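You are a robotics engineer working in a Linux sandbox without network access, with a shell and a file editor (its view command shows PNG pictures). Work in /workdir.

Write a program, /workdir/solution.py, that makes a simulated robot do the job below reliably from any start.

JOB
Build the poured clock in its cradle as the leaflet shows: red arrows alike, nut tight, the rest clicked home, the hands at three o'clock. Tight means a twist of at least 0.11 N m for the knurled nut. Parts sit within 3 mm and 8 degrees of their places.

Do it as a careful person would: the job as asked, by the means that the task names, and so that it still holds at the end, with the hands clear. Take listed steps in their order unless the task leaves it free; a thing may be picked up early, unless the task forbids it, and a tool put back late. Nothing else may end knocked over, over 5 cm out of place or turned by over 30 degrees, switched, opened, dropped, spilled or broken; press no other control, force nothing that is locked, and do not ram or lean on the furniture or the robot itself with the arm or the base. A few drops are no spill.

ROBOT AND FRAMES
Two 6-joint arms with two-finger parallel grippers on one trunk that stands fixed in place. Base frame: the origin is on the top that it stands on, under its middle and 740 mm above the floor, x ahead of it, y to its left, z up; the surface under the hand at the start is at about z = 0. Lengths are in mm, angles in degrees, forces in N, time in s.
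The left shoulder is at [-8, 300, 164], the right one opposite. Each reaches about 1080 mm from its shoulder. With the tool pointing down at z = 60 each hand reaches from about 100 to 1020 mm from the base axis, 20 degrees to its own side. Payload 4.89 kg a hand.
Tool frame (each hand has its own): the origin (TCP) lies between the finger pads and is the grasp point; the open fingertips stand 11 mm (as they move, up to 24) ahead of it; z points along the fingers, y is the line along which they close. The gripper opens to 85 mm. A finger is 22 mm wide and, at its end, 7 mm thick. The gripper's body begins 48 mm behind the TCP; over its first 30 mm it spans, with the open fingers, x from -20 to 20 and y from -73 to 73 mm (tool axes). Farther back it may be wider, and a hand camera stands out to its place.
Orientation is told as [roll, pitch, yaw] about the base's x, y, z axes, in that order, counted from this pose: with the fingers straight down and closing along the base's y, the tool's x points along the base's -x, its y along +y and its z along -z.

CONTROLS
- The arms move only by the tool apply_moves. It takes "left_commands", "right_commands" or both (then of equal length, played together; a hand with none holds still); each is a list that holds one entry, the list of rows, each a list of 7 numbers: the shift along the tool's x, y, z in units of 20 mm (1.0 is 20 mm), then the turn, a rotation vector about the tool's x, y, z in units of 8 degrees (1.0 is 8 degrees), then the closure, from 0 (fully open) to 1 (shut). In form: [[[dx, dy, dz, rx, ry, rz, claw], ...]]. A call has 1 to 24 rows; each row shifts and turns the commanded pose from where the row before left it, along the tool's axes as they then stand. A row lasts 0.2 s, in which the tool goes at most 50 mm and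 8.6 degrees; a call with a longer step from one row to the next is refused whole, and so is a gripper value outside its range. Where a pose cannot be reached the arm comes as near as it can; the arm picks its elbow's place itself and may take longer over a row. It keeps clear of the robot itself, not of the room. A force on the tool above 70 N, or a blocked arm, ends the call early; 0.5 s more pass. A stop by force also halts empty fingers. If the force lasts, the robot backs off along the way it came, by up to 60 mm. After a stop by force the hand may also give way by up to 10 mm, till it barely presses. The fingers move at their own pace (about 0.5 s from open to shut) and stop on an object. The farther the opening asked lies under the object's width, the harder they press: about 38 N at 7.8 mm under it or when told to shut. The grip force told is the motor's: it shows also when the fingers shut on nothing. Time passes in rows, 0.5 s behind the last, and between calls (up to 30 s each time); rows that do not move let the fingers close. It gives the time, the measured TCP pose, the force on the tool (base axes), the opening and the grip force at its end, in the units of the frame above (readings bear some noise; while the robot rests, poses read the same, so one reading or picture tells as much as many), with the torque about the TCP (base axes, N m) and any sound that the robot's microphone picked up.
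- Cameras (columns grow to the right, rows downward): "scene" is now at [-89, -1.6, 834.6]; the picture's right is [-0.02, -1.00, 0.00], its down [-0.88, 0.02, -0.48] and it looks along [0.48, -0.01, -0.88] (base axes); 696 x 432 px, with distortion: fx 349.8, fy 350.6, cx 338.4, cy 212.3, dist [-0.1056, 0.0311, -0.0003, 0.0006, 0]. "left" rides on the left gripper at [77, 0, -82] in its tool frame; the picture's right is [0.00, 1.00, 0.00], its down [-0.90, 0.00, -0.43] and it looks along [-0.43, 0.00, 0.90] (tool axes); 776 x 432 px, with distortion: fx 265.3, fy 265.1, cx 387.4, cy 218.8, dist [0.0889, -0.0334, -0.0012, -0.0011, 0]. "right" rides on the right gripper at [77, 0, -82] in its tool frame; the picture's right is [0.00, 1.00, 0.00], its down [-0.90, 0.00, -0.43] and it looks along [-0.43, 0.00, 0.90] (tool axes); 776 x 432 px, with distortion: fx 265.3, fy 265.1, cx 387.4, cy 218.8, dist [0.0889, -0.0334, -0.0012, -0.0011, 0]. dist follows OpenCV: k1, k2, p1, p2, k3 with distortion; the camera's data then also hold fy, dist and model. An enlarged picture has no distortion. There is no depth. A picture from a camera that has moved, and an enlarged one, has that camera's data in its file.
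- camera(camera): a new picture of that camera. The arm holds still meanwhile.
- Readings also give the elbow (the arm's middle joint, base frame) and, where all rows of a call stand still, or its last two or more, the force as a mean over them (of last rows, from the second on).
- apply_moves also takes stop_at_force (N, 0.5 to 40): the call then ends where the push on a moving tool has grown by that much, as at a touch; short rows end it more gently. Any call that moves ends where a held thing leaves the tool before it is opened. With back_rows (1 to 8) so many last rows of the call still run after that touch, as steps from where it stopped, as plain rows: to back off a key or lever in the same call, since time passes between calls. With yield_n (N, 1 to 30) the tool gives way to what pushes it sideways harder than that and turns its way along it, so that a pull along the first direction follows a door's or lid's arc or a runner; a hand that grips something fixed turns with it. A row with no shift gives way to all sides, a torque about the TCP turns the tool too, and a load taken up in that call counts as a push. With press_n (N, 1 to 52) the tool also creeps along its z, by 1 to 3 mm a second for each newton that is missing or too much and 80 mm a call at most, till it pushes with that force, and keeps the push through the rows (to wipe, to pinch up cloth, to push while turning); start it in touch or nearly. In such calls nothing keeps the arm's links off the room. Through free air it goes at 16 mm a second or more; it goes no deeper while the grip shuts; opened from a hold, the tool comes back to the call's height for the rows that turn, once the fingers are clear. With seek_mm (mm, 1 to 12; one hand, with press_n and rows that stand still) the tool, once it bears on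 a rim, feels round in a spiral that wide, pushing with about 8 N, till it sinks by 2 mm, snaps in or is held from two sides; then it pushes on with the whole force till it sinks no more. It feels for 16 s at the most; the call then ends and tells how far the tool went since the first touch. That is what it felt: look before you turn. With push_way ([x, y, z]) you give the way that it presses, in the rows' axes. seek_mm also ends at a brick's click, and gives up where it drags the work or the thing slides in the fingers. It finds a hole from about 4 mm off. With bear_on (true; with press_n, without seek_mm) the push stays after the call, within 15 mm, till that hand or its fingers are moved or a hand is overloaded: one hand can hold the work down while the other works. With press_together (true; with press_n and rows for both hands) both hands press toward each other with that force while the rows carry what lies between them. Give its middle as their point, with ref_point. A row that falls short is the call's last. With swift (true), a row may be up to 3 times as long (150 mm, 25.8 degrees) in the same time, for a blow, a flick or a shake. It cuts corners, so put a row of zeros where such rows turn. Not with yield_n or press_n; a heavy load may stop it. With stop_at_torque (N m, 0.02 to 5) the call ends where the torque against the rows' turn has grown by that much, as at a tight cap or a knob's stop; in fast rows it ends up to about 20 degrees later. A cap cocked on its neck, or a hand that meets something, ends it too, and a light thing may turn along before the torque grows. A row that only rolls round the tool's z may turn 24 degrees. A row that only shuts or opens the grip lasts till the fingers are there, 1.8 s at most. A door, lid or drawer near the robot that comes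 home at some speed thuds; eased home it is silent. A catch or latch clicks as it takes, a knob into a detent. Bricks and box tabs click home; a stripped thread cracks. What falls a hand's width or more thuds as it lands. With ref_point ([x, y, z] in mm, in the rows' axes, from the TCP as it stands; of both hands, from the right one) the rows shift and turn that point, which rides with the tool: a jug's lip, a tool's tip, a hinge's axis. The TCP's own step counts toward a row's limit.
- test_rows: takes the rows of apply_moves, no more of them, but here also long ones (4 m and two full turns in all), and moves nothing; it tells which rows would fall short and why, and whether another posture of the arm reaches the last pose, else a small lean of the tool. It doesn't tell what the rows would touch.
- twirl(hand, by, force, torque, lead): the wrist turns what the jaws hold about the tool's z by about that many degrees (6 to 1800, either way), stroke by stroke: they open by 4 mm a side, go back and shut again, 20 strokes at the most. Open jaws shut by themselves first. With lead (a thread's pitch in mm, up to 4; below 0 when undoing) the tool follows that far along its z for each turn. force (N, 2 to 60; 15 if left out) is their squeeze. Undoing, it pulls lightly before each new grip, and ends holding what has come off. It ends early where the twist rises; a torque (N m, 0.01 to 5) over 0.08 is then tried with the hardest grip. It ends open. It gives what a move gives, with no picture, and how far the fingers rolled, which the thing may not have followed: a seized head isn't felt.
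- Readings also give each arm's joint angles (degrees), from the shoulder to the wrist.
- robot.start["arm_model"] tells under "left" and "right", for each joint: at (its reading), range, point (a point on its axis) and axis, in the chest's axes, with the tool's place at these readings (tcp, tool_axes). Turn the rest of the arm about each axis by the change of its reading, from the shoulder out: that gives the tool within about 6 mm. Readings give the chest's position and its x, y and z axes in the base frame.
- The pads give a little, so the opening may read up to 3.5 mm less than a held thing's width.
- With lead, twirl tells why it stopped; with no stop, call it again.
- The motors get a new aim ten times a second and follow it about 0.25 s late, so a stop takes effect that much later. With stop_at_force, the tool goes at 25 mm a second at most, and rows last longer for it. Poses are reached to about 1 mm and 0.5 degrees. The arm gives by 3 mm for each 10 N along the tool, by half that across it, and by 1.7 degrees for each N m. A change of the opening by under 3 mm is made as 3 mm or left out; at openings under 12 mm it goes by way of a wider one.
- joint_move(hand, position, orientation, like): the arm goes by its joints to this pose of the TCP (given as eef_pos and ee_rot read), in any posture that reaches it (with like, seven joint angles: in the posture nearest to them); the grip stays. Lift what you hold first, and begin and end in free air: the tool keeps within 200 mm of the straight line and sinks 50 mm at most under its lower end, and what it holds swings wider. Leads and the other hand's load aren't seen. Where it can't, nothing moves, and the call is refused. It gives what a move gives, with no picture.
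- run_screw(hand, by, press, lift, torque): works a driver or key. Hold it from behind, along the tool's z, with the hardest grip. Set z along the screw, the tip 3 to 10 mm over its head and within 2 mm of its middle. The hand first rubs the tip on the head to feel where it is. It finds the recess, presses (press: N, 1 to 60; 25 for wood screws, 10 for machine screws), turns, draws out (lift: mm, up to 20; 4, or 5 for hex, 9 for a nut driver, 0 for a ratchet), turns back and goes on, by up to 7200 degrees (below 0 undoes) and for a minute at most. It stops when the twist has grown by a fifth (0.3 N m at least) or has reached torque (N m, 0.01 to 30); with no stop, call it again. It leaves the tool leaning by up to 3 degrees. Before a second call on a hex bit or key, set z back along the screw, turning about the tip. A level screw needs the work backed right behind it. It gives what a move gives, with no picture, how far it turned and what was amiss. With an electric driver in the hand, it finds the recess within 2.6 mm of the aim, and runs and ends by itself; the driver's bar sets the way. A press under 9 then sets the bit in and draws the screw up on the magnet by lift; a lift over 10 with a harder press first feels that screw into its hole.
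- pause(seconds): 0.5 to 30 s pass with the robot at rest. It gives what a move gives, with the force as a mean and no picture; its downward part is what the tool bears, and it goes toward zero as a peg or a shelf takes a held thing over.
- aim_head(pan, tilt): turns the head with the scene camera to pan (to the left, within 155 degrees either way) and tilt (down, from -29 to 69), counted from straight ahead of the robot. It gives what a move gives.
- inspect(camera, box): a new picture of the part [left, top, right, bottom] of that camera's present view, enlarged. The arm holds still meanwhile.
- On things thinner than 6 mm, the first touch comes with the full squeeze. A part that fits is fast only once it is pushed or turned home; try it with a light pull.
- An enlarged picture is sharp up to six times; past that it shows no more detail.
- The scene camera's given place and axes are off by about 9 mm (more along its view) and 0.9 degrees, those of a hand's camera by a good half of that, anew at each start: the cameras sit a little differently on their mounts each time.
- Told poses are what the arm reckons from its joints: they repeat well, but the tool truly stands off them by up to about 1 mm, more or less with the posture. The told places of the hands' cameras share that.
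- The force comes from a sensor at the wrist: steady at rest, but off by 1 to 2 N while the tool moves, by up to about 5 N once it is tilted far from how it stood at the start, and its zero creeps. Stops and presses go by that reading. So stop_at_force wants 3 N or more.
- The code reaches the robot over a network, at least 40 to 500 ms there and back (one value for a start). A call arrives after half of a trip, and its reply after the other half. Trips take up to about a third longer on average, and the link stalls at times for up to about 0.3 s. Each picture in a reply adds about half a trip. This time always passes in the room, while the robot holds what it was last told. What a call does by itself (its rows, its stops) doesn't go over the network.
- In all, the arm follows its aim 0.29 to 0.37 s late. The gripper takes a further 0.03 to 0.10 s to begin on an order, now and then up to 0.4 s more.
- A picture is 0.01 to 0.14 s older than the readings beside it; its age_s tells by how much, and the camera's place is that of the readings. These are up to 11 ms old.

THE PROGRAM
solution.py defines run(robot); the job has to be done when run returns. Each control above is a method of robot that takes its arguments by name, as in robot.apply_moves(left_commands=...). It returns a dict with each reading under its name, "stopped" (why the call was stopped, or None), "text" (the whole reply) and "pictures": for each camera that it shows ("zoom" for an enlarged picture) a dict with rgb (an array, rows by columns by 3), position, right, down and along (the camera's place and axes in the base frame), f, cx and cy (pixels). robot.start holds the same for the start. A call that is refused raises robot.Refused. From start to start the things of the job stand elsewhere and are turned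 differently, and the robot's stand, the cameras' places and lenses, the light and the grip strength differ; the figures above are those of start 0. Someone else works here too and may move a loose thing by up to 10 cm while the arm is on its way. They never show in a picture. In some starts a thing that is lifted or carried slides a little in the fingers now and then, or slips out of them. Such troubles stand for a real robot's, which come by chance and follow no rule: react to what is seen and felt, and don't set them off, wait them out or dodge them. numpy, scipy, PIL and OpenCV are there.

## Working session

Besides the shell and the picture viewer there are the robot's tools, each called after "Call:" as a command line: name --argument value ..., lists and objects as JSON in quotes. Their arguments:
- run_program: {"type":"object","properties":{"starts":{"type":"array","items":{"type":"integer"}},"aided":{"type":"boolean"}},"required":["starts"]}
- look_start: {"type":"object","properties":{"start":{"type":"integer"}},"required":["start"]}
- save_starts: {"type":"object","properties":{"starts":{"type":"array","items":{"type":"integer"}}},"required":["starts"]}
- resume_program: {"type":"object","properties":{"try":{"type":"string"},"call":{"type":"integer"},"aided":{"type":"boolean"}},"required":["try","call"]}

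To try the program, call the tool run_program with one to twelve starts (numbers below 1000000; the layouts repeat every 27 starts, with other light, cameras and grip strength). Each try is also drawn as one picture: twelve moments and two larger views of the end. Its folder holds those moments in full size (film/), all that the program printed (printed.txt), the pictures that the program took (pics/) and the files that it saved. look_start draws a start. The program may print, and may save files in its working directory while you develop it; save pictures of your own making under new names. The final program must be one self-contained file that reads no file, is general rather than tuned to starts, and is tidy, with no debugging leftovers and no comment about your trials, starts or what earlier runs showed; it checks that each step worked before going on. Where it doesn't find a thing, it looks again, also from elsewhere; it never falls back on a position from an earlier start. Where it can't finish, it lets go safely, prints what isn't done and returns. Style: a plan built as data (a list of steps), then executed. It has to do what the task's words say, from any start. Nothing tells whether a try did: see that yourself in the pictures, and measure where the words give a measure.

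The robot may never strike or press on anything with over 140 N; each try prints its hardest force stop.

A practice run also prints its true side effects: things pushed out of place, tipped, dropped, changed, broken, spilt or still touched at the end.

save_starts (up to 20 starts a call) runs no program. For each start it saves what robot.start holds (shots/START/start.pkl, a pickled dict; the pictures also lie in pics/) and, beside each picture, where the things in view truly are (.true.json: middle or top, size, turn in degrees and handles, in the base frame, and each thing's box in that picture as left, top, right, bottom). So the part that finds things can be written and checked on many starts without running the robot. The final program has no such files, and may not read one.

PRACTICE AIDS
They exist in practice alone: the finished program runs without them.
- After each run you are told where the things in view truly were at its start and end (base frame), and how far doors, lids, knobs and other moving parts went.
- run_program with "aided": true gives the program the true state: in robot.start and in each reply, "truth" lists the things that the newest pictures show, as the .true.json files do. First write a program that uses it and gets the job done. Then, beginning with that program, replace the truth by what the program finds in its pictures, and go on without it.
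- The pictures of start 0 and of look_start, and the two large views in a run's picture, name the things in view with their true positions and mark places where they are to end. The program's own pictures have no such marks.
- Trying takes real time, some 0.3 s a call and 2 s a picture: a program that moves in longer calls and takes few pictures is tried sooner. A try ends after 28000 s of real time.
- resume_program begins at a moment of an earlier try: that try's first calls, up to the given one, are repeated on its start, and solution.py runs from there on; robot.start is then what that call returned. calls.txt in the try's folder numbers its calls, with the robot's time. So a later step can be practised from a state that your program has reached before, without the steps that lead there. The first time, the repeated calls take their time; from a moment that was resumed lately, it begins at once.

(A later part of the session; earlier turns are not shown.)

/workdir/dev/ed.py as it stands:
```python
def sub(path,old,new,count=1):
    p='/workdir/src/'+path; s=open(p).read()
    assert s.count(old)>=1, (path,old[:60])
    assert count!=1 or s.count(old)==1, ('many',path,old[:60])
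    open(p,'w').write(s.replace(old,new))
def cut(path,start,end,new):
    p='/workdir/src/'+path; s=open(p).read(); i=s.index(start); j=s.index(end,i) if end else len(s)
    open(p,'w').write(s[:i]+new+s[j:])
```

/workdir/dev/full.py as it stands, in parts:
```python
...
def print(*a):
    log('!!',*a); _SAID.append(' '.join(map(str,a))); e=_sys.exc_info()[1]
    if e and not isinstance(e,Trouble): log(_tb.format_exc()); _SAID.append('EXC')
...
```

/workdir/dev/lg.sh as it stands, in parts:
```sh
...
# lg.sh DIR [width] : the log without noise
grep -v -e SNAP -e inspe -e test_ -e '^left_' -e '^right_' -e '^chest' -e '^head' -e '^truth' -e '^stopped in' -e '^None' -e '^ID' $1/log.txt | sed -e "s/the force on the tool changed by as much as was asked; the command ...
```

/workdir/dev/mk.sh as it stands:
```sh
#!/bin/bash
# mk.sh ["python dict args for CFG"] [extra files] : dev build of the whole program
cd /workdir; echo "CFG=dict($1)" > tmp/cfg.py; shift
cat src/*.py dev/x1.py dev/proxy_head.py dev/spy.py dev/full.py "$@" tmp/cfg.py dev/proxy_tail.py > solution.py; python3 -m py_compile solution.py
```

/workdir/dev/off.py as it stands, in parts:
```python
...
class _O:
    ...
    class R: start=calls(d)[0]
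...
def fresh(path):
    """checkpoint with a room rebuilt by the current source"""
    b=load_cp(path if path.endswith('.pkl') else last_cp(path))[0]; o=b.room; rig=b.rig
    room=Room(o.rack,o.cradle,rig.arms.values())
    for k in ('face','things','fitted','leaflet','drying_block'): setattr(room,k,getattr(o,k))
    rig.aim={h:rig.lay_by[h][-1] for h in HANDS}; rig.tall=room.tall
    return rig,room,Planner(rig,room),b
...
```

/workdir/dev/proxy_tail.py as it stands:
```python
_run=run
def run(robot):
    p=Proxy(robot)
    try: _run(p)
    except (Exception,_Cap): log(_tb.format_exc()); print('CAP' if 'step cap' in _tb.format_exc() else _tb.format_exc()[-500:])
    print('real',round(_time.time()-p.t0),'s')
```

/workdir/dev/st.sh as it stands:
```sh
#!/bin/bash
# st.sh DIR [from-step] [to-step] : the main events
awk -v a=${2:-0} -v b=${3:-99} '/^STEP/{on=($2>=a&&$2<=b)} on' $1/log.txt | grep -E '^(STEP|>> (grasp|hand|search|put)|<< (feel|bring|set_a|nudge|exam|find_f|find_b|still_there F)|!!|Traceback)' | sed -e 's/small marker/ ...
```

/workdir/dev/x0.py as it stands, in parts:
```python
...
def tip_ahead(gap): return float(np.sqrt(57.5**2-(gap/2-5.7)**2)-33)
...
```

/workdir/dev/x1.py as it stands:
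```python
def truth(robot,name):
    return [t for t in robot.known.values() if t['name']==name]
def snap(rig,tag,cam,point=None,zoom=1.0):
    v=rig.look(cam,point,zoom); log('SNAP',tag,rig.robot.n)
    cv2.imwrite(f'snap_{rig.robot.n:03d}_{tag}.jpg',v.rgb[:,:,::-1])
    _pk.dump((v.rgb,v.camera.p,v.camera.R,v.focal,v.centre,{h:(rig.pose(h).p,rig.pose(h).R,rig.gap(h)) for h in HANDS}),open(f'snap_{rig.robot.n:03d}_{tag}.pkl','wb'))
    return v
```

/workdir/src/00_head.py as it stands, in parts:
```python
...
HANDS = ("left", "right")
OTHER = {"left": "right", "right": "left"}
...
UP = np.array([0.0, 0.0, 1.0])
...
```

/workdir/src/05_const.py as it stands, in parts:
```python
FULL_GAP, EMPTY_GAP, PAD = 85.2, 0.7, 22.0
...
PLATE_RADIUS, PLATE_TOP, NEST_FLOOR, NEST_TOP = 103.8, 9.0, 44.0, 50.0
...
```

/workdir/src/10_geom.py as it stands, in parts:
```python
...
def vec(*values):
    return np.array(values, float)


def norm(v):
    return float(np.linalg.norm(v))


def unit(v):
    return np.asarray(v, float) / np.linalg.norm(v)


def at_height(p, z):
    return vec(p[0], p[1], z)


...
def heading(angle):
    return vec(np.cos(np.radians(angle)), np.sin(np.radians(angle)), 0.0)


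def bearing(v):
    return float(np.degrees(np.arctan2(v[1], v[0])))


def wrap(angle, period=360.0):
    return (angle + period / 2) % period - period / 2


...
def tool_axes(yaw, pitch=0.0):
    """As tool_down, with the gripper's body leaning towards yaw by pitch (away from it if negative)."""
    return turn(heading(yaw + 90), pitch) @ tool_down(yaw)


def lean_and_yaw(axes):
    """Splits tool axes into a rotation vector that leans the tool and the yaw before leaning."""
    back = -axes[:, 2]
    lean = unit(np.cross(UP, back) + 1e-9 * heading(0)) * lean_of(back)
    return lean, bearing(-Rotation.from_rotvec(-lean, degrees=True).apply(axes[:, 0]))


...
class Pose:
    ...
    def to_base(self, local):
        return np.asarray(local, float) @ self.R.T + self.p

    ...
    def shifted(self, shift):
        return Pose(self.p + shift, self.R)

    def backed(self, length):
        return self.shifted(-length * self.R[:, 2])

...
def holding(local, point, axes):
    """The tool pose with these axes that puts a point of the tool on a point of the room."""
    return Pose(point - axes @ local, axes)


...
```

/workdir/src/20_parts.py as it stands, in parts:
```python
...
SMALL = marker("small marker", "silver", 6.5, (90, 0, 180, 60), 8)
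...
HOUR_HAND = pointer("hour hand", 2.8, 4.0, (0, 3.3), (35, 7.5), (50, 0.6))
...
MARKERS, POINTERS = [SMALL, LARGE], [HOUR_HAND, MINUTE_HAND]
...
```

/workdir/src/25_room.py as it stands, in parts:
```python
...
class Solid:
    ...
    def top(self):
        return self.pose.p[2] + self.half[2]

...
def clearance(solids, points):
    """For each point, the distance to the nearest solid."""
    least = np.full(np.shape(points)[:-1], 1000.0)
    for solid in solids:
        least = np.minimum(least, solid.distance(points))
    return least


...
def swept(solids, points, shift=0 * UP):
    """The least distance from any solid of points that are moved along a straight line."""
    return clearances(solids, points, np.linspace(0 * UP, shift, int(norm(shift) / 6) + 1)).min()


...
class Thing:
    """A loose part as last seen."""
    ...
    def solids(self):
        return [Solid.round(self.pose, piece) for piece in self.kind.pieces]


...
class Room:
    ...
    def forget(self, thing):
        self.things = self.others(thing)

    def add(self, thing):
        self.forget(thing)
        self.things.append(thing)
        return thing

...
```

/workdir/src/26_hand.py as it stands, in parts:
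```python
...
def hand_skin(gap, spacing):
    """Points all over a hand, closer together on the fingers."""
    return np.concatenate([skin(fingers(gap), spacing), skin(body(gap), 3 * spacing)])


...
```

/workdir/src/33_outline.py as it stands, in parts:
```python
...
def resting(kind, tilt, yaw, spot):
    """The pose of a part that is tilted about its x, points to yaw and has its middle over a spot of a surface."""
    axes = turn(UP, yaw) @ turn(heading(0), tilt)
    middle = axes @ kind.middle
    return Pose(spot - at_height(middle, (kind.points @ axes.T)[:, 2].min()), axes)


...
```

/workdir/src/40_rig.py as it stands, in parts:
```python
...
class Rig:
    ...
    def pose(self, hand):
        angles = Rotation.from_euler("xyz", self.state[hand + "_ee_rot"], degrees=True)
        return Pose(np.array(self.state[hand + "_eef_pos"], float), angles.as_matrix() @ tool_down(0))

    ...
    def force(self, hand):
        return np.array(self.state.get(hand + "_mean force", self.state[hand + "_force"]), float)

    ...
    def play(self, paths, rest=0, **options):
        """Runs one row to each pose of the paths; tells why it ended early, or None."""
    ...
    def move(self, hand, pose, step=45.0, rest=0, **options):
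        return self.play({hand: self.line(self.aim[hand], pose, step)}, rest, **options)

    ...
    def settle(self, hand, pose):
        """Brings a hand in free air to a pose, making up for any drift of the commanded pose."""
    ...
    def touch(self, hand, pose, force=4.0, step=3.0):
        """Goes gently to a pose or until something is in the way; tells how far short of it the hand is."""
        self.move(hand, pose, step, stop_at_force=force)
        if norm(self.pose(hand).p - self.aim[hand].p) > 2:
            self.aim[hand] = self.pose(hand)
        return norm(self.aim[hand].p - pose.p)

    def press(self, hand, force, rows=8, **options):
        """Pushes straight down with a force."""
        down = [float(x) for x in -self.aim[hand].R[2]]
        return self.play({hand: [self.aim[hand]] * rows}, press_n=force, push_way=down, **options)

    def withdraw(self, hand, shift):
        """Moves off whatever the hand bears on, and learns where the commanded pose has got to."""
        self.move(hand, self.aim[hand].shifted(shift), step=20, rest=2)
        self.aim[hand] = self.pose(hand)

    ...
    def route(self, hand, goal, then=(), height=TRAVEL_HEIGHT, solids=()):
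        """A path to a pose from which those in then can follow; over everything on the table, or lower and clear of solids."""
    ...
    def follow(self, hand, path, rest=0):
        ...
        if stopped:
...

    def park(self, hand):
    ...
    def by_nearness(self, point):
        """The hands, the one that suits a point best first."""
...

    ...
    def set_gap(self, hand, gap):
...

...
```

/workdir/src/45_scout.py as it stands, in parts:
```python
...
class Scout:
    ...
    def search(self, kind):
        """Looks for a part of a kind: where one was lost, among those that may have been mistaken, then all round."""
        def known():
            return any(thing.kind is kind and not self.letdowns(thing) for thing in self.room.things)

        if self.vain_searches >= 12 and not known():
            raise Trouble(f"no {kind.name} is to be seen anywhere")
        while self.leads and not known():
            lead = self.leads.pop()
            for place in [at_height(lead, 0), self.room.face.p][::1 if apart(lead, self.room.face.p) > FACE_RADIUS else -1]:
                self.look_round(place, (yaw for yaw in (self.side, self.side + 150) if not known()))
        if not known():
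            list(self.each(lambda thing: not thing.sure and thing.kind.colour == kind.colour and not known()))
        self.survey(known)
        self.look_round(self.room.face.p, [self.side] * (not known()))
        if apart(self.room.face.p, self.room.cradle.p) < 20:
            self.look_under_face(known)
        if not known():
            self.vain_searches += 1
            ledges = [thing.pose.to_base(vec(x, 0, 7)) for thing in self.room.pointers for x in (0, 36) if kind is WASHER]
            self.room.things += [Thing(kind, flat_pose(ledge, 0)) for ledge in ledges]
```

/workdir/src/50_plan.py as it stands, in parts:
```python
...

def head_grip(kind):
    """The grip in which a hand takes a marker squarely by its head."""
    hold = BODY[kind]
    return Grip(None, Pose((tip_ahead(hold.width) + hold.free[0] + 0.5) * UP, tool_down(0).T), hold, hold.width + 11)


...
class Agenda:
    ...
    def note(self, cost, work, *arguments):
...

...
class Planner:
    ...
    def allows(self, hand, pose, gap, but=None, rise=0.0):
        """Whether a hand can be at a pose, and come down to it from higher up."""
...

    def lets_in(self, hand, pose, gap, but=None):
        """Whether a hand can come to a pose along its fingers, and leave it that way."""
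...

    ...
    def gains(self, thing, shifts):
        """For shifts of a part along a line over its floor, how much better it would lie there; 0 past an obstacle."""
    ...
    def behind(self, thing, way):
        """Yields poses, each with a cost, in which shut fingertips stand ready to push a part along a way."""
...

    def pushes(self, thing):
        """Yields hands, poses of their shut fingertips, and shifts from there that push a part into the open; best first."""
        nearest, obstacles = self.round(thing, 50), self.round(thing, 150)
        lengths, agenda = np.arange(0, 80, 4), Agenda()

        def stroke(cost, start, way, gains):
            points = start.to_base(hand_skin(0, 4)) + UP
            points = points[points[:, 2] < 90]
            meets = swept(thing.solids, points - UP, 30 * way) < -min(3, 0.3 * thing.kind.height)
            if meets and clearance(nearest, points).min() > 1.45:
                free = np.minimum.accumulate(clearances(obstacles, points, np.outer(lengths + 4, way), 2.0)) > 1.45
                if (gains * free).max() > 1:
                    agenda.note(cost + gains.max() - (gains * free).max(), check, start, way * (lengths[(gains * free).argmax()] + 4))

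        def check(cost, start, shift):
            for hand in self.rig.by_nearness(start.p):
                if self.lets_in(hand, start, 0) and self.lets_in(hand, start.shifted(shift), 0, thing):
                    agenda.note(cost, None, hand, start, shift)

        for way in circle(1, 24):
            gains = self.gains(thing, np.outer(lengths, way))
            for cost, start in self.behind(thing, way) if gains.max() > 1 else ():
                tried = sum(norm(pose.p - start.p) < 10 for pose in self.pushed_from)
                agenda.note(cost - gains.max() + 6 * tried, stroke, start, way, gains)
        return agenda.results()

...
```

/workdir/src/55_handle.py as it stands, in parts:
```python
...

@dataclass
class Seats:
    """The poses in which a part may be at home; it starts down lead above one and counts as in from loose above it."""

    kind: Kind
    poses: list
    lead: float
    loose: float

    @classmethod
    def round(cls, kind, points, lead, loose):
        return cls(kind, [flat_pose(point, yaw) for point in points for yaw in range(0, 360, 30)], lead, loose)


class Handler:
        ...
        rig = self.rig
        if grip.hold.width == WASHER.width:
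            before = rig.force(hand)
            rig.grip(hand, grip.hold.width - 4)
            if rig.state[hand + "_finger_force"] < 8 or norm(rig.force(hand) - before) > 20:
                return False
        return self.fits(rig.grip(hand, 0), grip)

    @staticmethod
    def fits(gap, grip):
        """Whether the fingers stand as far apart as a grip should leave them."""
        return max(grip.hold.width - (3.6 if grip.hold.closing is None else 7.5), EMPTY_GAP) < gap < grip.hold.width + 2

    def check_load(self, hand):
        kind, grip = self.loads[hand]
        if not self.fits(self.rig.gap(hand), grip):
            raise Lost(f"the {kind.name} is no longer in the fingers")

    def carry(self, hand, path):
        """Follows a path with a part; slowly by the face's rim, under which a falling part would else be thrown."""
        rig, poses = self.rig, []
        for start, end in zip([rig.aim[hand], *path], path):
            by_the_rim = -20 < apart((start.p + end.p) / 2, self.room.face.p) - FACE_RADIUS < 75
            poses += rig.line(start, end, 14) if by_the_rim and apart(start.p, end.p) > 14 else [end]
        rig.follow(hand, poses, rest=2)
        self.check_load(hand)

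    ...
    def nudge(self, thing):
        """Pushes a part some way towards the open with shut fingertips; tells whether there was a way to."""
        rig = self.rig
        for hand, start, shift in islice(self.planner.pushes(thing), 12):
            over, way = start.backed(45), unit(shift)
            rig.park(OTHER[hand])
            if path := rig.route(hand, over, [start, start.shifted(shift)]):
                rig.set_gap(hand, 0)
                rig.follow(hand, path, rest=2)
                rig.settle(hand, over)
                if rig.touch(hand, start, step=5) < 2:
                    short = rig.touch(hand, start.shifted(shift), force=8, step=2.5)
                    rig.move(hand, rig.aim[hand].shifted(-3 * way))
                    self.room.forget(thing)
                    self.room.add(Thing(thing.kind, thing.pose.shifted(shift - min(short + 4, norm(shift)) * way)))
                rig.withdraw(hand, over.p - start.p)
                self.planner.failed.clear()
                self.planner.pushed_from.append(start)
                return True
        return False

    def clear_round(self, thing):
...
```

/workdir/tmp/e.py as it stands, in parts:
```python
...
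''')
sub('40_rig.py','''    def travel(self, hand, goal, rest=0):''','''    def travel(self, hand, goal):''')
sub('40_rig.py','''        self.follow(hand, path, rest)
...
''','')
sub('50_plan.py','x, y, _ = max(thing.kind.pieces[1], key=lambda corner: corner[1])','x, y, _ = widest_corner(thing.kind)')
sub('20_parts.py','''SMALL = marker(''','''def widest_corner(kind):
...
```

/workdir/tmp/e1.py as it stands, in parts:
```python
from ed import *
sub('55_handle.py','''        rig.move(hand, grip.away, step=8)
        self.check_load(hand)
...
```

```bash
cd /workdir && for d in runs/04[458]_* runs/051_*; do grep -h "left the tool" $d/log.txt | grep -v "^ *if\|raise" | sed "s|^|$(basename $d) |" | cut -c1-150; done | sed -e 's/apply t=[0-9.]*//; s/F\[.*g\([0-9]\)/g\1/' | head -80
```

```text
044_start108 801   R24 p[344.9 -371.2 59.3] r[18.6 -11.2 29.6] g0.0/30 stopped in row 18 (right hand): the held thing le
044_start110 391   R4 p[123.4 -130.0 49.1] r[-0.1 -0.2 -0.1] g0.0/23 stopped in row 4 (right hand): the held thing left
044_start110 692   R15 p[449.5 197.6 145.7] r[29.8 0.0 -0.1] g0.0/26 heard: thud|stopped in row 5 (right hand): the held
044_start110 763   R24 p[162.6 -5.4 57.6] r[-0.2 -0.1 56.3] g0.0/26 stopped in row 1 (right hand): the held thing left t
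044_start110 783   L4 p[187.6 107.8 50.0] r[0.0 -0.1 -61.0] g0.0/26 stopped in row 4 (left hand): the held thing left th
044_start110 812   L4 p[150.4 168.1 49.0] r[0.2 0.0 -118.8] g0.0/26 stopped in row 4 (left hand): the held thing left t
044_start110 1019   L22 p[277.4 -227.9 60.7] r[-16.9 -21.2 -49.8] g0.0/26 stopped in row 12 (left hand): the held thing 
044_start111 685   L4 p[23.7 -213.4 50.4] r[0.0 -0.1 -18.6] g0.0/35 stopped in row 4 (left hand): the held thing left t
044_start113 754   R24 p[495.4 -168.3 109.3] r[1.4 -7.9 80.8] g0.0/26 heard: thud|stopped in row 8 (right hand): the he
044_start113 973   R24 p[333.4 -164.4 144.1] r[-0.1 -0.1 72.2] g0.0/27 heard: thud|stopped in row 8 (right hand): the 
044_start113 1050   L14 p[223.7 -30.3 151.9] r[-22.6 -0.2 -0.3] g0.0/27 heard: thud|stopped in row 6 (left hand): the hel
044_start118 723   L21 p[277.1 -263.4 59.8] r[-17.2 21.9 50.4] g0.0/37 stopped in row 13 (left hand): the held thing le
044_start118 947   R24 p[290.6 -168.2 92.6] r[20.5 -2.9 8.1] g0.0/33 stopped in row 15 (right hand): the held thing left
044_start118 1069   R4 p[215.2 -147.3 49.7] r[0.2 0.0 -0.4] g0.0/36 stopped in row 4 (right hand): the held thing left t
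044_start119 227   L22 p[180.6 225.1 145.2] r[-1.3 -18.2 90.0] g0.0/32 heard: thud|stopped in row 13 (left hand): the hel
044_start119 1099   R21 p[237.5 -166.0 59.7] r[14.2 9.0 -31.1] g0.0/29 stopped in row 8 (right hand): the held thing lef
044_start119 1154   R4 p[165.4 -149.9 50.9] r[0.1 -0.1 3.8] g0.0/32 stopped in row 4 (right hand): the held thing left t
044_start119 1398   R6 p[206.8 32.5 69.1] r[0.1 0.0 0.0] g0.0/32 heard: thud|stopped in row 4 (right hand): the held thi
045_start120 855   R18 p[311.5 -359.8 60.0] r[10.7 -32.0 70.7] g0.0/26 stopped in row 12 (right hand): the held thing le
045_start120 1065   L22 p[150.9 -180.2 52.9] r[-0.1 -0.2 -0.2] g0.0/25 heard: thud|stopped in row 21 (left hand): the he
045_start122 458   R18 p[253.5 67.7 144.5] r[-0.2 -0.5 -2.9] g0.0/30 heard: thud|stopped in row 12 (right hand): the hel
045_start122 657   L4 p[480.1 236.5 50.0] r[0.0 0.1 -121.4] g0.0/30 stopped in row 4 (left hand): the held thing left t
045_start122 998   R20 p[314.8 -225.3 59.3] r[11.4 35.5 -70.3] g0.0/31 stopped in row 16 (right hand): the held thing 
045_start124 448   R24 p[173.1 59.0 145.2] r[2.8 -5.9 96.0] g0.0/29 heard: thud|stopped in row 8 (right hand): the held t
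045_start126 762   R14 p[466.6 -250.2 60.5] r[6.1 13.8 -66.1] g0.0/26 stopped in row 5 (right hand): the held thing left
045_start126 783   R22 p[275.4 -159.9 59.9] r[17.3 11.5 -31.9] g0.0/26 stopped in row 10 (right hand): the held thing le
045_start127 801   L15 p[294.6 -104.4 145.2] r[-29.0 0.1 0.1] g0.0/29 heard: thud|stopped in row 5 (left hand): the held
045_start127 1098   L18 p[295.9 -109.0 145.8] r[-36.3 0.1 0.0] g0.0/29 heard: thud|stopped in row 5 (left hand): the held
045_start129 1255   L18 p[272.4 -22.1 144.1] r[-21.4 -0.2 0.0] g0.0/24 heard: thud|stopped in row 12 (left hand): the h
045_start129 1325   R19 p[223.5 -78.8 59.4] r[-0.8 10.5 -92.6] g0.0/24 stopped in row 7 (right hand): the held thing le
045_start129 1489   R21 p[382.6 -66.9 148.8] r[-0.2 0.3 114.3] g0.0/24 heard: thud|stopped in row 7 (right hand): the h
045_start130 651   R18 p[295.6 -175.7 60.3] r[8.8 7.0 -37.5] g0.0/34 stopped in row 5 (right hand): the held thing left 
045_start130 778   L18 p[254.6 37.5 60.4] r[-13.5 22.8 58.1] g0.0/34 stopped in row 10 (left hand): the held thing left 
045_start130 865   R19 p[344.7 80.0 144.8] r[25.7 0.0 0.2] g0.0/33 heard: thud|stopped in row 9 (right hand): the held t
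045_start131 444   L16 p[210.3 47.8 145.1] r[0.1 0.2 -0.7] g0.0/26 heard: thud|stopped in row 8 (left hand): the held thi
045_start131 776   R16 p[455.9 -76.7 60.1] r[-7.2 32.0 -104.3] g0.0/24 stopped in row 10 (right hand): the held thing le
048_start132 693   L4 p[226.0 66.2 51.0] r[-0.1 0.1 -2.7] g0.0/30 stopped in row 4 (left hand): the held thing left the 
048_start133 863   R4 p[342.8 -297.6 49.6] r[0.2 0.4 -1.3] g0.0/29 stopped in row 4 (right hand): the held thing left t
048_start134 339   R24 p[398.3 -109.9 146.3] r[9.8 -16.0 66.7] g0.0/30 heard: thud|stopped in row 6 (right hand): the h
048_start138 348   R18 p[314.7 -230.5 146.9] r[-0.3 0.0 0.9] g0.0/31 stopped in row 5 (right hand): the held thing left 
048_start138 586   R21 p[366.2 -348.8 59.6] r[14.9 10.9 -35.4] g0.0/29 stopped in row 9 (right hand): the held thing le
048_start138 974   R24 p[421.6 -330.0 59.6] r[3.9 -5.5 55.1] g0.0/32 stopped in row 6 (right hand): the held thing left 
048_start139 1191   R21 p[272.9 -139.7 60.9] r[17.1 21.7 -50.1] g0.0/25 stopped in row 13 (right hand): the held thing 
048_start141 806   L19 p[267.1 -8.3 138.9] r[0.0 0.1 0.0] g0.0/28 stopped in row 17 (left hand): the held thing left t
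048_start142 1202   L24 p[179.0 -241.9 144.9] r[0.2 -0.1 -87.4] g0.0/28 heard: thud|stopped in row 8 (left hand): the he
051_start147 309   L4 p[165.0 156.0 47.3] r[-0.2 0.0 10.5] g7.6/33 stopped in row 4 (left hand): the held thing left the 
051_start147 1066   L24 p[222.7 -176.1 88.1] r[-5.4 -7.2 -52.3] g0.0/24 stopped in row 7 (left hand): the held thing lef
051_start148 274   R12 p[140.4 190.9 145.0] r[0.4 -0.4 61.9] g0.0/27 stopped in row 5 (right hand): the held thing left t
051_start148 905   L4 p[415.5 231.2 49.8] r[-0.2 0.3 -4.1] g0.0/28 stopped in row 4 (left hand): the held thing left the
051_start148 955   L17 p[308.2 239.4 145.1] r[-30.7 0.1 -0.3] g0.0/28 heard: thud|stopped in row 6 (left hand): the hel
051_start149 977   R24 p[132.7 -39.7 182.0] r[-24.8 -21.9 -29.8] g0.0/32 heard: thud|stopped in row 14 (right hand): th
051_start149 1013   R24 p[-23.7 -123.0 57.5] r[0.1 0.1 28.0] g0.0/32 stopped in row 1 (right hand): the held thing left
051_start149 1065   R4 p[174.3 -126.9 50.0] r[0.1 0.0 12.2] g0.0/31 stopped in row 4 (right hand): the held thing left 
051_start151 353   R4 p[465.1 -124.1 50.0] r[0.4 0.1 0.0] g0.0/30 stopped in row 4 (right hand): the held thing left the 
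051_start152 261   R24 p[294.1 -85.7 129.0] r[1.5 -25.9 89.4] g0.0/29 stops so far: 2, the hardest at 77 N|stopped in r
051_start153 408   R20 p[304.9 3.4 152.7] r[-0.1 0.3 -3.7] g0.0/31 heard: thud|stopped in row 13 (right hand): the held
051_start153 542   R4 p[439.7 -298.7 59.0] r[0.0 -0.1 -0.1] g0.0/27 stopped in row 4 (right hand): the held thing left
051_start153 1184   R15 p[394.7 -16.6 147.8] r[-0.2 0.1 89.8] g0.0/30 heard: thud|stopped in row 7 (right hand): the h
051_start154 884   L24 p[311.3 244.2 83.5] r[-26.5 14.8 27.3] g0.0/26 stopped in row 20 (left hand): the held thing lef
051_start155 720   R17 p[393.4 202.7 145.7] r[32.6 -0.1 0.3] g0.0/34 heard: thud|stopped in row 4 (right hand): the held
051_start155 1275   R16 p[337.1 106.8 144.6] r[31.5 -0.2 -0.1] g0.0/33 heard: thud|stopped in row 7 (right hand): the he
```

```bash
cd /workdir && cat dev/drop.py dev/full.py; sed -n '1632,1649p' runs/051_start153/log.txt | cut -c1-150
```

```text
# ---- dev: lets go of some kinds in mid-air to practise the recovery
_carry=Handler.carry; _DROPPED={}; _RNG=[]
def _drop_carry(self,hand,path):
    rig=self.rig; kind,grip=self.loads[hand]
    if not _RNG: _RNG.append(np.random.default_rng(int(abs(sum(rig.robot.start['right_eef_pos']))*10)+CFG.get('seed',0)))
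    if _DROPPED.get(kind.name,0)>=CFG['drops'].get(kind.name,0): return _carry(self,hand,path)
    _DROPPED[kind.name]=_DROPPED.get(kind.name,0)+1
    def follow(h,poses,rest=0):
        k=int(_RNG[0].integers(1,len(poses)))
        if k>18: rig.play({h:poses[:k-6]}); poses=poses[k-6:]; k=6
        ps=[rig.aim[h]]+(poses+[poses[-1]]*4)[:k+4]; rows=[]
        for i in range(len(ps)-1):
            if i==k: rig.set_gap(h,grip.hold.width+5)
            rows.append(rig.row(h,ps[i],ps[i+1]))
        log('!! DROP:',kind.name,_r(ps[k].p))
        rig.call('apply_moves',**{h+'_commands':[rows]}); rig.aim[h]=rig.pose(h); rig.grip(h,0)
        raise Lost('let go of '+kind.name)
    rig.follow=follow
    try: _carry(self,hand,path)
    finally: del rig.follow
Handler.carry=_drop_carry
def short_plan(b):
    PLAN[:]=PLAN[:7]+PLAN[21:]
def after_drop(b):
    """resume a step's checkpoint in a later state of the room"""
    if not CFG.get('full'): short_plan(b)
    rig=b.rig; rig.state=dict(rig.robot.start); rig.aim={h:rig.pose(h) for h in HANDS}
    for h in HANDS: rig.set_gap(h,rig.gap(h))
    b.room.things=[t for t in b.room.things if t.kind.name!=CFG['lost']]; b.scout.leads.append(vec(*CFG['lead'],150))
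# ---- dev wrapper: checkpoints before each step, resuming, notes in the log
import sys as _sys, types as _types, io as _io
_mod=_types.ModuleType('sol'); _sys.modules['sol']=_mod
for _n,_c in list(globals().items()):
    if isinstance(_c,type) and _c.__module__==Pose.__module__ or isinstance(_c,type) and _c.__module__=='sol': _c.__module__='sol'; setattr(_mod,_n,_c)
    elif isinstance(_c,type) and _n in ('Arm Kind Solid Thing Room View Plan Patch Blob Sweep Rig Scout Hold Grip Planner Seats Handler Builder').split(): _c.__module__='sol'; setattr(_mod,_n,_c)
def _ids(): return {k.name:k for k in SMALL_KINDS+[HOUR_HAND,MINUTE_HAND,MOVEMENT]}
def save_state(b,i):
    r=b.rig.robot
    class P(_pk.Pickler):
        def persistent_id(s,o): return 'robot' if o is r else o.name if isinstance(o,Kind) else None
    with open(f'cp_{r.n}.pkl','wb') as f: P(f).dump((b,i,r.n))
def load_state(robot,path):
    class U(_pk.Unpickler):
        def persistent_load(s,k): return robot if k=='robot' else _ids()[k]
    b,i,robot.n=U(open(path,'rb')).load(); return b,i
def _wrap(cls,name,show=lambda *a,**k:'',out=None):
    f=getattr(cls,name)
    def g(self,*a,**k):
        t0=_time.time(); log('>>',name,show(*a,**k)); r=f(self,*a,**k)
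        if out: log('<<',name,out(r),f'{_time.time()-t0:.0f}s')
        return r
    setattr(cls,name,g)
def _t(t,*a,**k): return t and f'{t.kind.name} {_r(t.middle)} t{t.tilt:.0f} b{bearing(t.pose.R[:,2]) if t.tilt>9 else t.pose.yaw:.0f} fit{t.fit:.2f}'
_wrap(Scout,'examine',_t,_t); _wrap(Scout,'search',lambda k:k.name); _wrap(Scout,'still_there',out=str); _wrap(Scout,'find_face',out=lambda f:f'{_r(f.p)} {f.yaw:.1f}')
_wrap(Handler,'grasp',lambda h,t,g:f'{h} {_t(t)} w{g.hold.width:.1f} gap{g.gap:.0f} skew{g.hold.cost:.1f} lean{lean_of(-g.pose.R[:,2]):.0f} held{_r(g.held.p)} at{_r(g.pose.p)}')
for _n in ('set_aside','work_free','nudge'): _wrap(Handler,_n,_t,str)
for _n in ('hand_over','put_down'): _wrap(Handler,_n,str)
_wrap(Handler,'bring_over',out=lambda p:_r(p[0].p)); _wrap(Scout,'find_blade',out=str); _wrap(Scout,'find_face_by_markers',out=lambda f:f'{_r(f.p)} {f.yaw:.1f}'); _wrap(Scout,'find_leaflet',out=str); _wrap(Builder,'feel_top',out=lambda r:f'{r[1]:.1f}')
_wrap(Scout,'find_socket',lambda h,p:_r(p),_r)
_print=print
def print(*a):
    log('!!',*a); _SAID.append(' '.join(map(str,a))); e=_sys.exc_info()[1]
    if e and not isinstance(e,Trouble): log(_tb.format_exc()); _SAID.append('EXC')
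_SAID=[]
def run(robot):
    global print
    cfg=dict(resume=None,stop=99,patch=None); cfg.update(globals().get('CFG',{}))
    b,i=load_state(robot,cfg['resume']) if cfg['resume'] else (Builder(robot),0)
    if cfg['patch']: cfg['patch'](b)
    try:
        for i in range(i,min(len(PLAN),cfg['stop'])):
            robot.cap=_time.time()+cfg.get('cap',900); save_state(b,i); log('STEP',i,robot.n,PLAN[i].words,f'real{_time.time()-robot.t0:.0f} cpu{_time.process_time():.0f}')
            if not carry_out(b,PLAN[i]): _SAID.append(f'GAVE UP at {i}'); break
        else: save_state(b,i+1); _SAID.append('DONE')
        robot.cap=1e18
        if b.room and i>3:
            c=at_height(b.room.cradle.p,75); h,_=b.scout.stand_over(c,[vec(45,0,150)]); snap(b.rig,'end',h,c,1.4); b.stand_back()
    except _Cap:
        save_state(b,i); raise
    finally:
        print=_print; print(len(_SAID),'EXC'*('EXC' in _SAID),' | '.join(s.split(': ')[-1][:45] for s in _SAID[-1:]))
1181 apply t=2698.6  R1 p[409.3 -64.1 37.8] r[-0.2 -0.3 89.8] F[-1.6 -1.0 0.2] g16.0/38 
1182 apply t=2700.3  R4 p[409.5 -63.9 62.8] r[-0.2 -0.3 89.8] F[-1.3 -1.3 -0.7] g16.0/38 
>> bring_over 
1183 test_ t=  every row is in reach
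1184 apply t=2702.7  R15 p[394.7 -16.6 147.8] r[-0.2 0.1 89.8] F[-1.2 -1.1 -0.4] g0.0/30 heard: thud|stopped in row 7 (right hand): the held thing lef
!! click the hour hand on, pointing at three: a part slipped out of the fingers
1185 apply t=2704.0  R1 p[394.6 -16.4 147.8] r[-0.2 -0.1 89.8] F[-1.2 -1.2 -0.4] g24.8/0 
1186 apply t=2705.7  R4 p[394.5 -16.5 182.4] r[-0.2 -0.1 89.8] F[-1.4 -1.1 -0.1] g24.8/0 
1187 test_ t=  every row is in reach
1188 apply t=2711.8  R24 p[246.5 -818.4 526.8] r[-0.3 -0.1 0.1] F[-1.2 -1.1 -0.2] g24.8/0 
1189 apply t=2714.7  R10 p[-125.6 -818.4 551.8] r[-0.5 -0.2 0.1] F[-1.1 -1.4 -0.7] g24.8/0 
>> search hour hand
1190 test_ t=  every row is in reach
1191 apply t=2721.1  R24 p[438.7 -410.7 340.3] r[-0.5 -0.3 -28.5] F[-1.8 -1.4 -0.4] g24.8/0 
1192 apply t=2724.2  R11 p[402.5 -60.4 220.1] r[-0.1 -0.2 -79.8] F[-1.5 -0.6 -0.7] g24.8/0 
1193 inspe t= {'camera': 'right'} 
1194 inspe t= {'camera': 'right'} 
ID 1 hour hand 0.82 [415.1 -16.9 2.9] tilt180 3.2s
```

```bash
cd /workdir && cat > tmp/e2.py <<'EOF'
from ed import *
sub('50_plan.py','''    def pushes(self, thing):
        """Yields hands, poses of their shut fingertips, and shifts from there that push a part into the open; best first."""
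''','''    @staticmethod
    def on_top(thing):
        """Yields poses, each with a cost, in which shut fingertips stand ready to bear on the hub of a clock's hand."""
        hub = at_height(thing.pose.p, thing.pose.to_base(thing.kind.points)[:, 2].max() + 1)
        lies_flat = thing.kind in POINTERS and abs(thing.tilt - 90) > 70
        for yaw, pitch in product(range(0, 360, 30), (0, 20, 40)) if lies_flat else ():
            yield 0.1 * pitch - 4, holding(vec(-PAD / 2 * (pitch > 0), 0, tip_ahead(0)), hub, tool_axes(yaw, pitch))

    def pushes(self, thing):
        """Yields hands and strokes of their shut fingertips that bring a part into the open; best first."""
''')
sub('50_plan.py','''        def stroke(cost, start, way, gains):
''','''        def lay_out(cost, start, way, gains, drags):
''')
sub('50_plan.py','''            meets = swept(thing.solids''','''            meets = drags or swept(thing.solids''')
sub('50_plan.py','''                    agenda.note(cost + gains.max() - (gains * free).max(), check, start, way * (lengths[(gains * free).argmax()] + 4))

        def check(cost, start, shift):
            for hand in self.rig.by_nearness(start.p):
                if self.lets_in(hand, start, 0) and self.lets_in(hand, start.shifted(shift), 0, thing):
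                    agenda.note(cost, None, hand, start, shift)
''','''                    stroke = Stroke(start, way * (lengths[(gains * free).argmax()] + 4), drags)
                    agenda.note(cost + gains.max() - (gains * free).max(), check, stroke)

        def check(cost, stroke):
            for hand in self.rig.by_nearness(stroke.start.p):
                if self.lets_in(hand, stroke.start, 0) and self.lets_in(hand, stroke.end, 0, thing):
                    agenda.note(cost, None, hand, stroke)
''')
sub('50_plan.py','''            for cost, start in self.behind(thing, way) if gains.max() > 1 else ():
                tried = sum(norm(pose.p - start.p) < 10 for pose in self.pushed_from)
                agenda.note(cost - gains.max() + 6 * tried, stroke, start, way, gains)
''','''            for starts, drags in ((self.behind(thing, way), False), (self.on_top(thing), True)) if gains.max() > 1 else ():
                for cost, start in starts:
                    tried = sum(norm(pose.p - start.p) < 10 for pose in self.pushed_from)
                    agenda.note(cost - gains.max() + 6 * tried, lay_out, start, way, gains, drags)
''')
sub('50_plan.py','''def head_grip(kind):''','''@dataclass
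class Stroke:
    """A move of shut fingertips that pushes a part from behind, or drags it by bearing on its top."""

    start: Pose
    shift: np.ndarray
    drags: bool

    @property
    def end(self):
        return self.start.shifted(self.shift)


def head_grip(kind):''')
sub('55_handle.py','''        """Pushes a part some way towards the open with shut fingertips; tells whether there was a way to."""
        rig = self.rig
        for hand, start, shift in islice(self.planner.pushes(thing), 12):
            over, way = start.backed(45), unit(shift)
            rig.park(OTHER[hand])
            if path := rig.route(hand, over, [start, start.shifted(shift)]):
                rig.set_gap(hand, 0)
                rig.follow(hand, path, rest=2)
                rig.settle(hand, over)
                if rig.touch(hand, start, step=5) < 2:
                    short = rig.touch(hand, start.shifted(shift), force=8, step=2.5)
                    rig.move(hand, rig.aim[hand].shifted(-3 * way))
                    self.room.forget(thing)
                    self.room.add(Thing(thing.kind, thing.pose.shifted(shift - min(short + 4, norm(shift)) * way)))
                rig.withdraw(hand, over.p - start.p)
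                self.planner.failed.clear()
                self.planner.pushed_from.append(start)
                return True
        return False
''','''        """Slides a part some way towards the open with shut fingertips; tells whether there was a way to."""
        rig = self.rig
        for hand, stroke in islice(self.planner.pushes(thing), 12):
            over = stroke.start.backed(45)
            rig.park(OTHER[hand])
            if path := rig.route(hand, over, [stroke.start, stroke.end]):
                rig.set_gap(hand, 0)
                rig.follow(hand, path, rest=2)
                rig.settle(hand, over)
                if rig.touch(hand, stroke.start, step=5) < 2:
                    self.room.forget(thing)
                    self.room.add(Thing(thing.kind, thing.pose.shifted(self.slide(hand, stroke))))
                rig.withdraw(hand, over.p - stroke.start.p)
                self.planner.failed.clear()
                self.planner.pushed_from.append(stroke.start)
                return True
        return False

    def slide(self, hand, stroke):
        """Makes a stroke from its start; tells by about how much it has shifted the part."""
        rig, way = self.rig, unit(stroke.shift)
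        if stroke.drags:
            rig.press(hand, 6, rows=5)
            rig.press(hand, 6, rows=24, shift=stroke.shift)
            return stroke.shift
        short = rig.touch(hand, stroke.end, force=8, step=2.5)
        rig.move(hand, rig.aim[hand].shifted(-3 * way))
        return max(norm(stroke.shift) - short - 4, 0) * way
''')
sub('40_rig.py','''    def press(self, hand, force, rows=8, **options):
        """Pushes straight down with a force."""
        down = [float(x) for x in -self.aim[hand].R[2]]
        return self.play({hand: [self.aim[hand]] * rows}, press_n=force, push_way=down, **options)
''','''    def press(self, hand, force, rows=8, shift=0 * UP, **options):
        """Pushes straight down with a force, on the spot or while going sideways."""
        path = [self.aim[hand].shifted(shift * (row + 1) / rows) for row in range(rows)]
        return self.play({hand: path}, press_n=force, push_way=[float(x) for x in -path[0].R[2]], **options)
''')
EOF
dev/py ../tmp/e2.py; cat > tmp/b2.py <<'EOF'
from off import *
rig,room,pl,b=fresh('/workdir/runs/051_start153')
t=room.things[-1]; t0=time.time()
for h,s in islice(pl.pushes(t),4): print(h,s.start.p,lean_and_yaw(s.start.R),s.shift,s.drags,time.time()-t0)
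room.forget(t); t=room.add(Thing(HOUR_HAND,resting(HOUR_HAND,180,170,vec(415,-17,0)))); print(t.pose.p,t.pose.yaw)
for h,s in islice(pl.pushes(t),4): print(h,s.start.p,lean_and_yaw(s.start.R),s.shift,s.drags,time.time()-t0)
EOF
dev/py ../tmp/b2.py
```

```text
right [408.63  -8.05  33.74] (array([0., 0., 0.]), 89.99999999999999) [77.27 20.71  0.  ] True 2.6825203895568848
left [408.63  -8.05  33.74] (array([0., 0., 0.]), 89.99999999999999) [77.27 20.71  0.  ] True 2.6831772327423096
right [408.63  -8.05  33.74] (array([0., 0., 0.]), 119.99999999999999) [77.27 20.71  0.  ] True 2.683405876159668
left [408.63  -8.05  33.74] (array([0., 0., 0.]), 119.99999999999999) [77.27 20.71  0.  ] True 2.683602809906006
[430.76 -19.78   6.5 ] 170.0
right [430.76 -19.78  31.72] (array([0., 0., 0.]), -0.0) [69.28 40.    0.  ] True 7.502337217330933
left [430.76 -19.78  31.72] (array([0., 0., 0.]), -0.0) [69.28 40.    0.  ] True 7.502714395523071
right [430.76 -19.78  31.72] (array([0., 0., 0.]), 29.999999999999996) [69.28 40.    0.  ] True 7.502894639968872
left [430.76 -19.78  31.72] (array([0., 0., 0.]), 29.999999999999996) [69.28 40.    0.  ] True 7.503061771392822
```

```bash
cd /workdir && dev/mk.sh "resume='/workdir/runs/051_start153/cp_1164.pkl',stop=22,patch=after_drop,full=1,lost='hour hand',lead=(395,-16),drops={},cap=900" dev/drop.py
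```

```text
(no output)
```

Call:
resume_program --try "051_start153" --call 1189

```text
start 153: the program ran to its end; ended at 2994 s after 129 calls; force stops 0; side effects: none; picture: runs/052_start153/film.png
truly, at the start (base frame, mm): clock movement middle [223.0, 411.0, 28.0], turned -52.0 degrees; poured clock face middle [441.0, 388.0, 65.0], turned -13.0 degrees; dial washer middle [424.0, -163.0, 12.0], turned -84.0 degrees; knurled nut middle [200.0, -197.0, 4.0], turned 88.0 degrees; large hour marker middle [496.0, -168.0, 8.0], turned -105.0 degrees; large hour marker middle [441.0, -299.0, 8.0], turned 128.0 degrees; large hour marker middle [247.0, 6.0, 8.0], turned 53.0 degrees; small hour marker middle [492.0, 156.0, 7.0], turned -145.0 degrees; small hour marker middle [357.0, 34.0, 16.0], turned 60.0 degrees; small hour marker middle [461.0, -231.0, 7.0], turned -57.0 degrees; small hour marker middle [468.0, 79.0, 6.0], turned -24.0 degrees; small hour marker middle [401.0, 139.0, 16.0], turned -113.0 degrees; short hour hand middle [410.0, -80.0, 15.0], turned -90.0 degrees; long minute hand middle [463.0, -97.0, 15.0], turned -178.0 degrees; centre cap middle [511.0, -296.0, 5.0], turned 120.0 degrees; drying block middle [441.0, 388.0, 30.0], turned -63.0 degrees
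truly, at the end (base frame, mm): clock movement middle [360.0, 109.0, 72.0], turned -90.0 degrees; poured clock face middle [360.0, 109.0, 64.0], turned -90.0 degrees; dial washer middle [360.0, 109.0, 70.0], turned -122.0 degrees; knurled nut middle [360.0, 109.0, 76.0], turned 67.0 degrees; large hour marker middle [440.0, 109.0, 70.0], turned -49.0 degrees; large hour marker middle [360.0, 189.0, 70.0], turned -101.0 degrees; large hour marker middle [280.0, 110.0, 70.0], turned 130.0 degrees; large hour marker middle [360.0, 29.0, 70.0], turned 55.0 degrees; small hour marker middle [291.0, 70.0, 70.0], turned -70.0 degrees; small hour marker middle [320.0, 179.0, 70.0], turned 100.0 degrees; small hour marker middle [320.0, 40.0, 70.0], turned -111.0 degrees; small hour marker middle [291.0, 150.0, 70.0], turned 109.0 degrees; small hour marker middle [429.0, 69.0, 70.0], turned -79.0 degrees; small hour marker middle [400.0, 40.0, 70.0], turned -138.0 degrees; small hour marker middle [400.0, 178.0, 70.0], turned 160.0 degrees; small hour marker middle [430.0, 149.0, 70.0], turned 70.0 degrees
1  DONE
real 371 s
```

```bash
cd /workdir; dev/st.sh runs/052_start153 | head -40; grep -A10 ">> nudge" runs/052_start153/log.txt | cut -c1-200 | head -30
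```

```text
STEP 21 1164 click the hour hand on, pointing at three real0 cpu3
>> search hour hand
ex hour hand [414.9 -16.8 2.1] t174 b-25 fit0.81 22s
<< set_aside False 1s
<< nudge True 40s
>> search hour hand
ex hour hand [483.3 23.9 2.0] t174 b-19 fit0.85 28s
>> grasp left hour hand [483.3 23.9 2.0] t174 b-19 fit0.85 w16.0 gap25 skew0.0 lean0 held[-0.3 -0.0 18.2] at[498.9 20.9 
>> put_down left
<< set_aside True 54s
>> search hour hand
ex hour hand [153.5 45.1 3.6] t165 b-152 fit0.83 32s
>> grasp left hour hand [153.5 45.1 3.6] t165 b-152 fit0.83 w16.0 gap25 skew0.0 lean24 held[3.4 0.0 19.4] at[139.0 59.4 
>> put_down left
<< set_aside True 34s
>> search hour hand
ex None 31s
ex hour hand [179.7 13.9 3.9] t4 b112 fit0.82 18s
>> grasp left hour hand [179.7 13.9 3.9] t4 b112 fit0.82 w16.0 gap25 skew0.0 lean0 held[-0.1 -0.0 25.5] at[185.5 -1.0 26
<< find_blade -0.25 1s
<< bring_over [359.0 109.2 82.0] 13s
<< feel_top 0.9 8s
<< find_blade 0.5 1s
>> nudge hour hand [414.9 -16.8 2.1] t174 b-25 fit0.81
1191 test_ t=  every row is in reach
1192 apply t=2761.0  R24 p[429.6 -17.2 149.1] r[0.6 0.3 -0.1] F[-1.5 -0.9 -0.5] g0.0/30 
1193 apply t=2762.7  R4 p[429.4 -16.9 83.3] r[0.6 0.2 -0.1] F[-1.1 -0.9 -0.7] g0.0/31 
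1194 apply t=2764.2  R3 p[430.4 -18.7 80.2] r[0.0 0.2 -0.1] F[-1.2 -1.2 -0.6] g0.0/30 
1195 apply t=2765.7  R3 p[430.1 -18.5 79.3] r[0.1 -0.3 -0.1] F[-1.4 -1.1 -0.4] g0.0/30 
1196 apply t=2768.4 {'stop_at_force': 4.0} R9 p[430.0 -18.6 34.5] r[0.0 -0.2 -0.1] F[-1.5 -1.0 -0.1] g0.0/30 
1197 apply t=2770.3 {'press_n': 6, 'push_way': [1.5391431164439866e-19, 1.429546789266974e-18, 0.9999999999999997]} R5 p[430.2 -18.9 30.4] r[0.1 -0.4 0.0] F[-1.3 -2.0 3.9] g0.0/28 
1198 apply t=2776.0 {'press_n': 6, 'push_way': [0.0069812602979615525, -0.0017452858334771775, 0.9999741076557991]} R24 p[498.8 22.1 30.5] r[0.0 -0.1 0.0] F[-3.7 -3.2 5.5] g0.0/28 
1199 apply t=2777.9  R5 p[498.9 21.9 73.2] r[0.1 -0.3 -0.1] F[-1.3 -1.1 -0.5] g0.0/31 
<< nudge True 40s
```

```bash
cd /workdir && tail -22 runs/052_start153/log.txt | cut -c1-170 | grep -i "heard\|feel"; cat > tmp/c6.py <<'EOF'
from off import *
def on_top(thing):
    top=at_height(thing.solids[0].pose.p, thing.pose.to_base(thing.kind.points)[:, 2].max() + 1)
    for yaw,pitch in product(range(0,360,15),(48,58,64,70,75)):
        yield 0.1*pitch, holding(vec(-PAD/2,0,tip_ahead(0)), top-2*heading(yaw), tool_axes(yaw,pitch))
rng=np.random.default_rng(0); res=[]; t0=time.time()
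for d in ('051_start148','051_start153','051_start150','051_start146'):
    rig,room,pl,b=fresh('/workdir/runs/'+d); room.things=[]
    n=0
    while n<25:
        r=rng.uniform(55,98); a=rng.uniform(0,360); tilt=rng.choice([90,90,62,180]); 
        t=Thing(SMALL,resting(SMALL,tilt,rng.uniform(0,360),room.cradle.to_base(r*heading(a)+PLATE_TOP*UP)))
        if clearance(room.cradle_parts,t.pose.to_base(SMALL.points)).min()<0: continue
        n+=1
        obs=pl.round(t,150)
        ok=[s for c,s in on_top(t) if abs(wrap(bearing(-s.R[:,2])-a))<80 and clearance(obs,s.to_base(hand_skin(0,8))).min()>0.4]
        g=any(pl.lets_in(h,s.shifted(0*UP),0) or pl.allows(h,s,0) and pl.allows(h,s.backed(85),0,rise=70) for s in ok for h in HANDS)
        res.append((r,a,tilt,g,bool(ok)))
res=np.array(res,float)
print(res[:,3:].mean(0),time.time()-t0)
for lo,hi in ((55,70),(70,85),(85,99)):
    print(lo,[(tilt,int(m.sum()),int(res[m,3].sum()),int(res[m,4].sum())) for tilt in (90,62,180) for m in [(res[:,0]>=lo)&(res[:,0]<hi)&(res[:,2]==tilt)]])
print([(a,int(m.sum()),int(res[m,3].sum())) for a in range(-15,345,60) for m in [(res[:,1]-a)%360<60]])
EOF
timeout 550 dev/py ../tmp/c6.py
```

```text
>> feel_top 
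<< feel_top 0.9 8s
1283 apply t=2970.3 {'press_n': 20, 'push_way': [-0.0, -0.0, 1.0]} L10 p[359.5 109.6 112.4] r[-0.2 0.1 -0.2] F[-4.7 2.8 18.0] g7.5/1 heard: snap
[0.09 0.37] 27.01733088493347
55 [(90, 13, 0, 0), (62, 9, 0, 0), (180, 7, 0, 0)]
70 [(90, 17, 0, 8), (62, 8, 0, 0), (180, 11, 0, 3)]
85 [(90, 18, 7, 12), (62, 8, 1, 7), (180, 9, 1, 7)]
[(-15, 17, 1), (45, 15, 4), (105, 20, 0), (165, 20, 0), (225, 14, 1), (285, 14, 3)]
```

```bash
cd /workdir && sed -i 's/if self.vain_searches >= 12 and not known/if self.vain_searches >= 8 and not known/' src/45_scout.py
dev/mk.sh "cap=1200"
```

```text
(no output)
```

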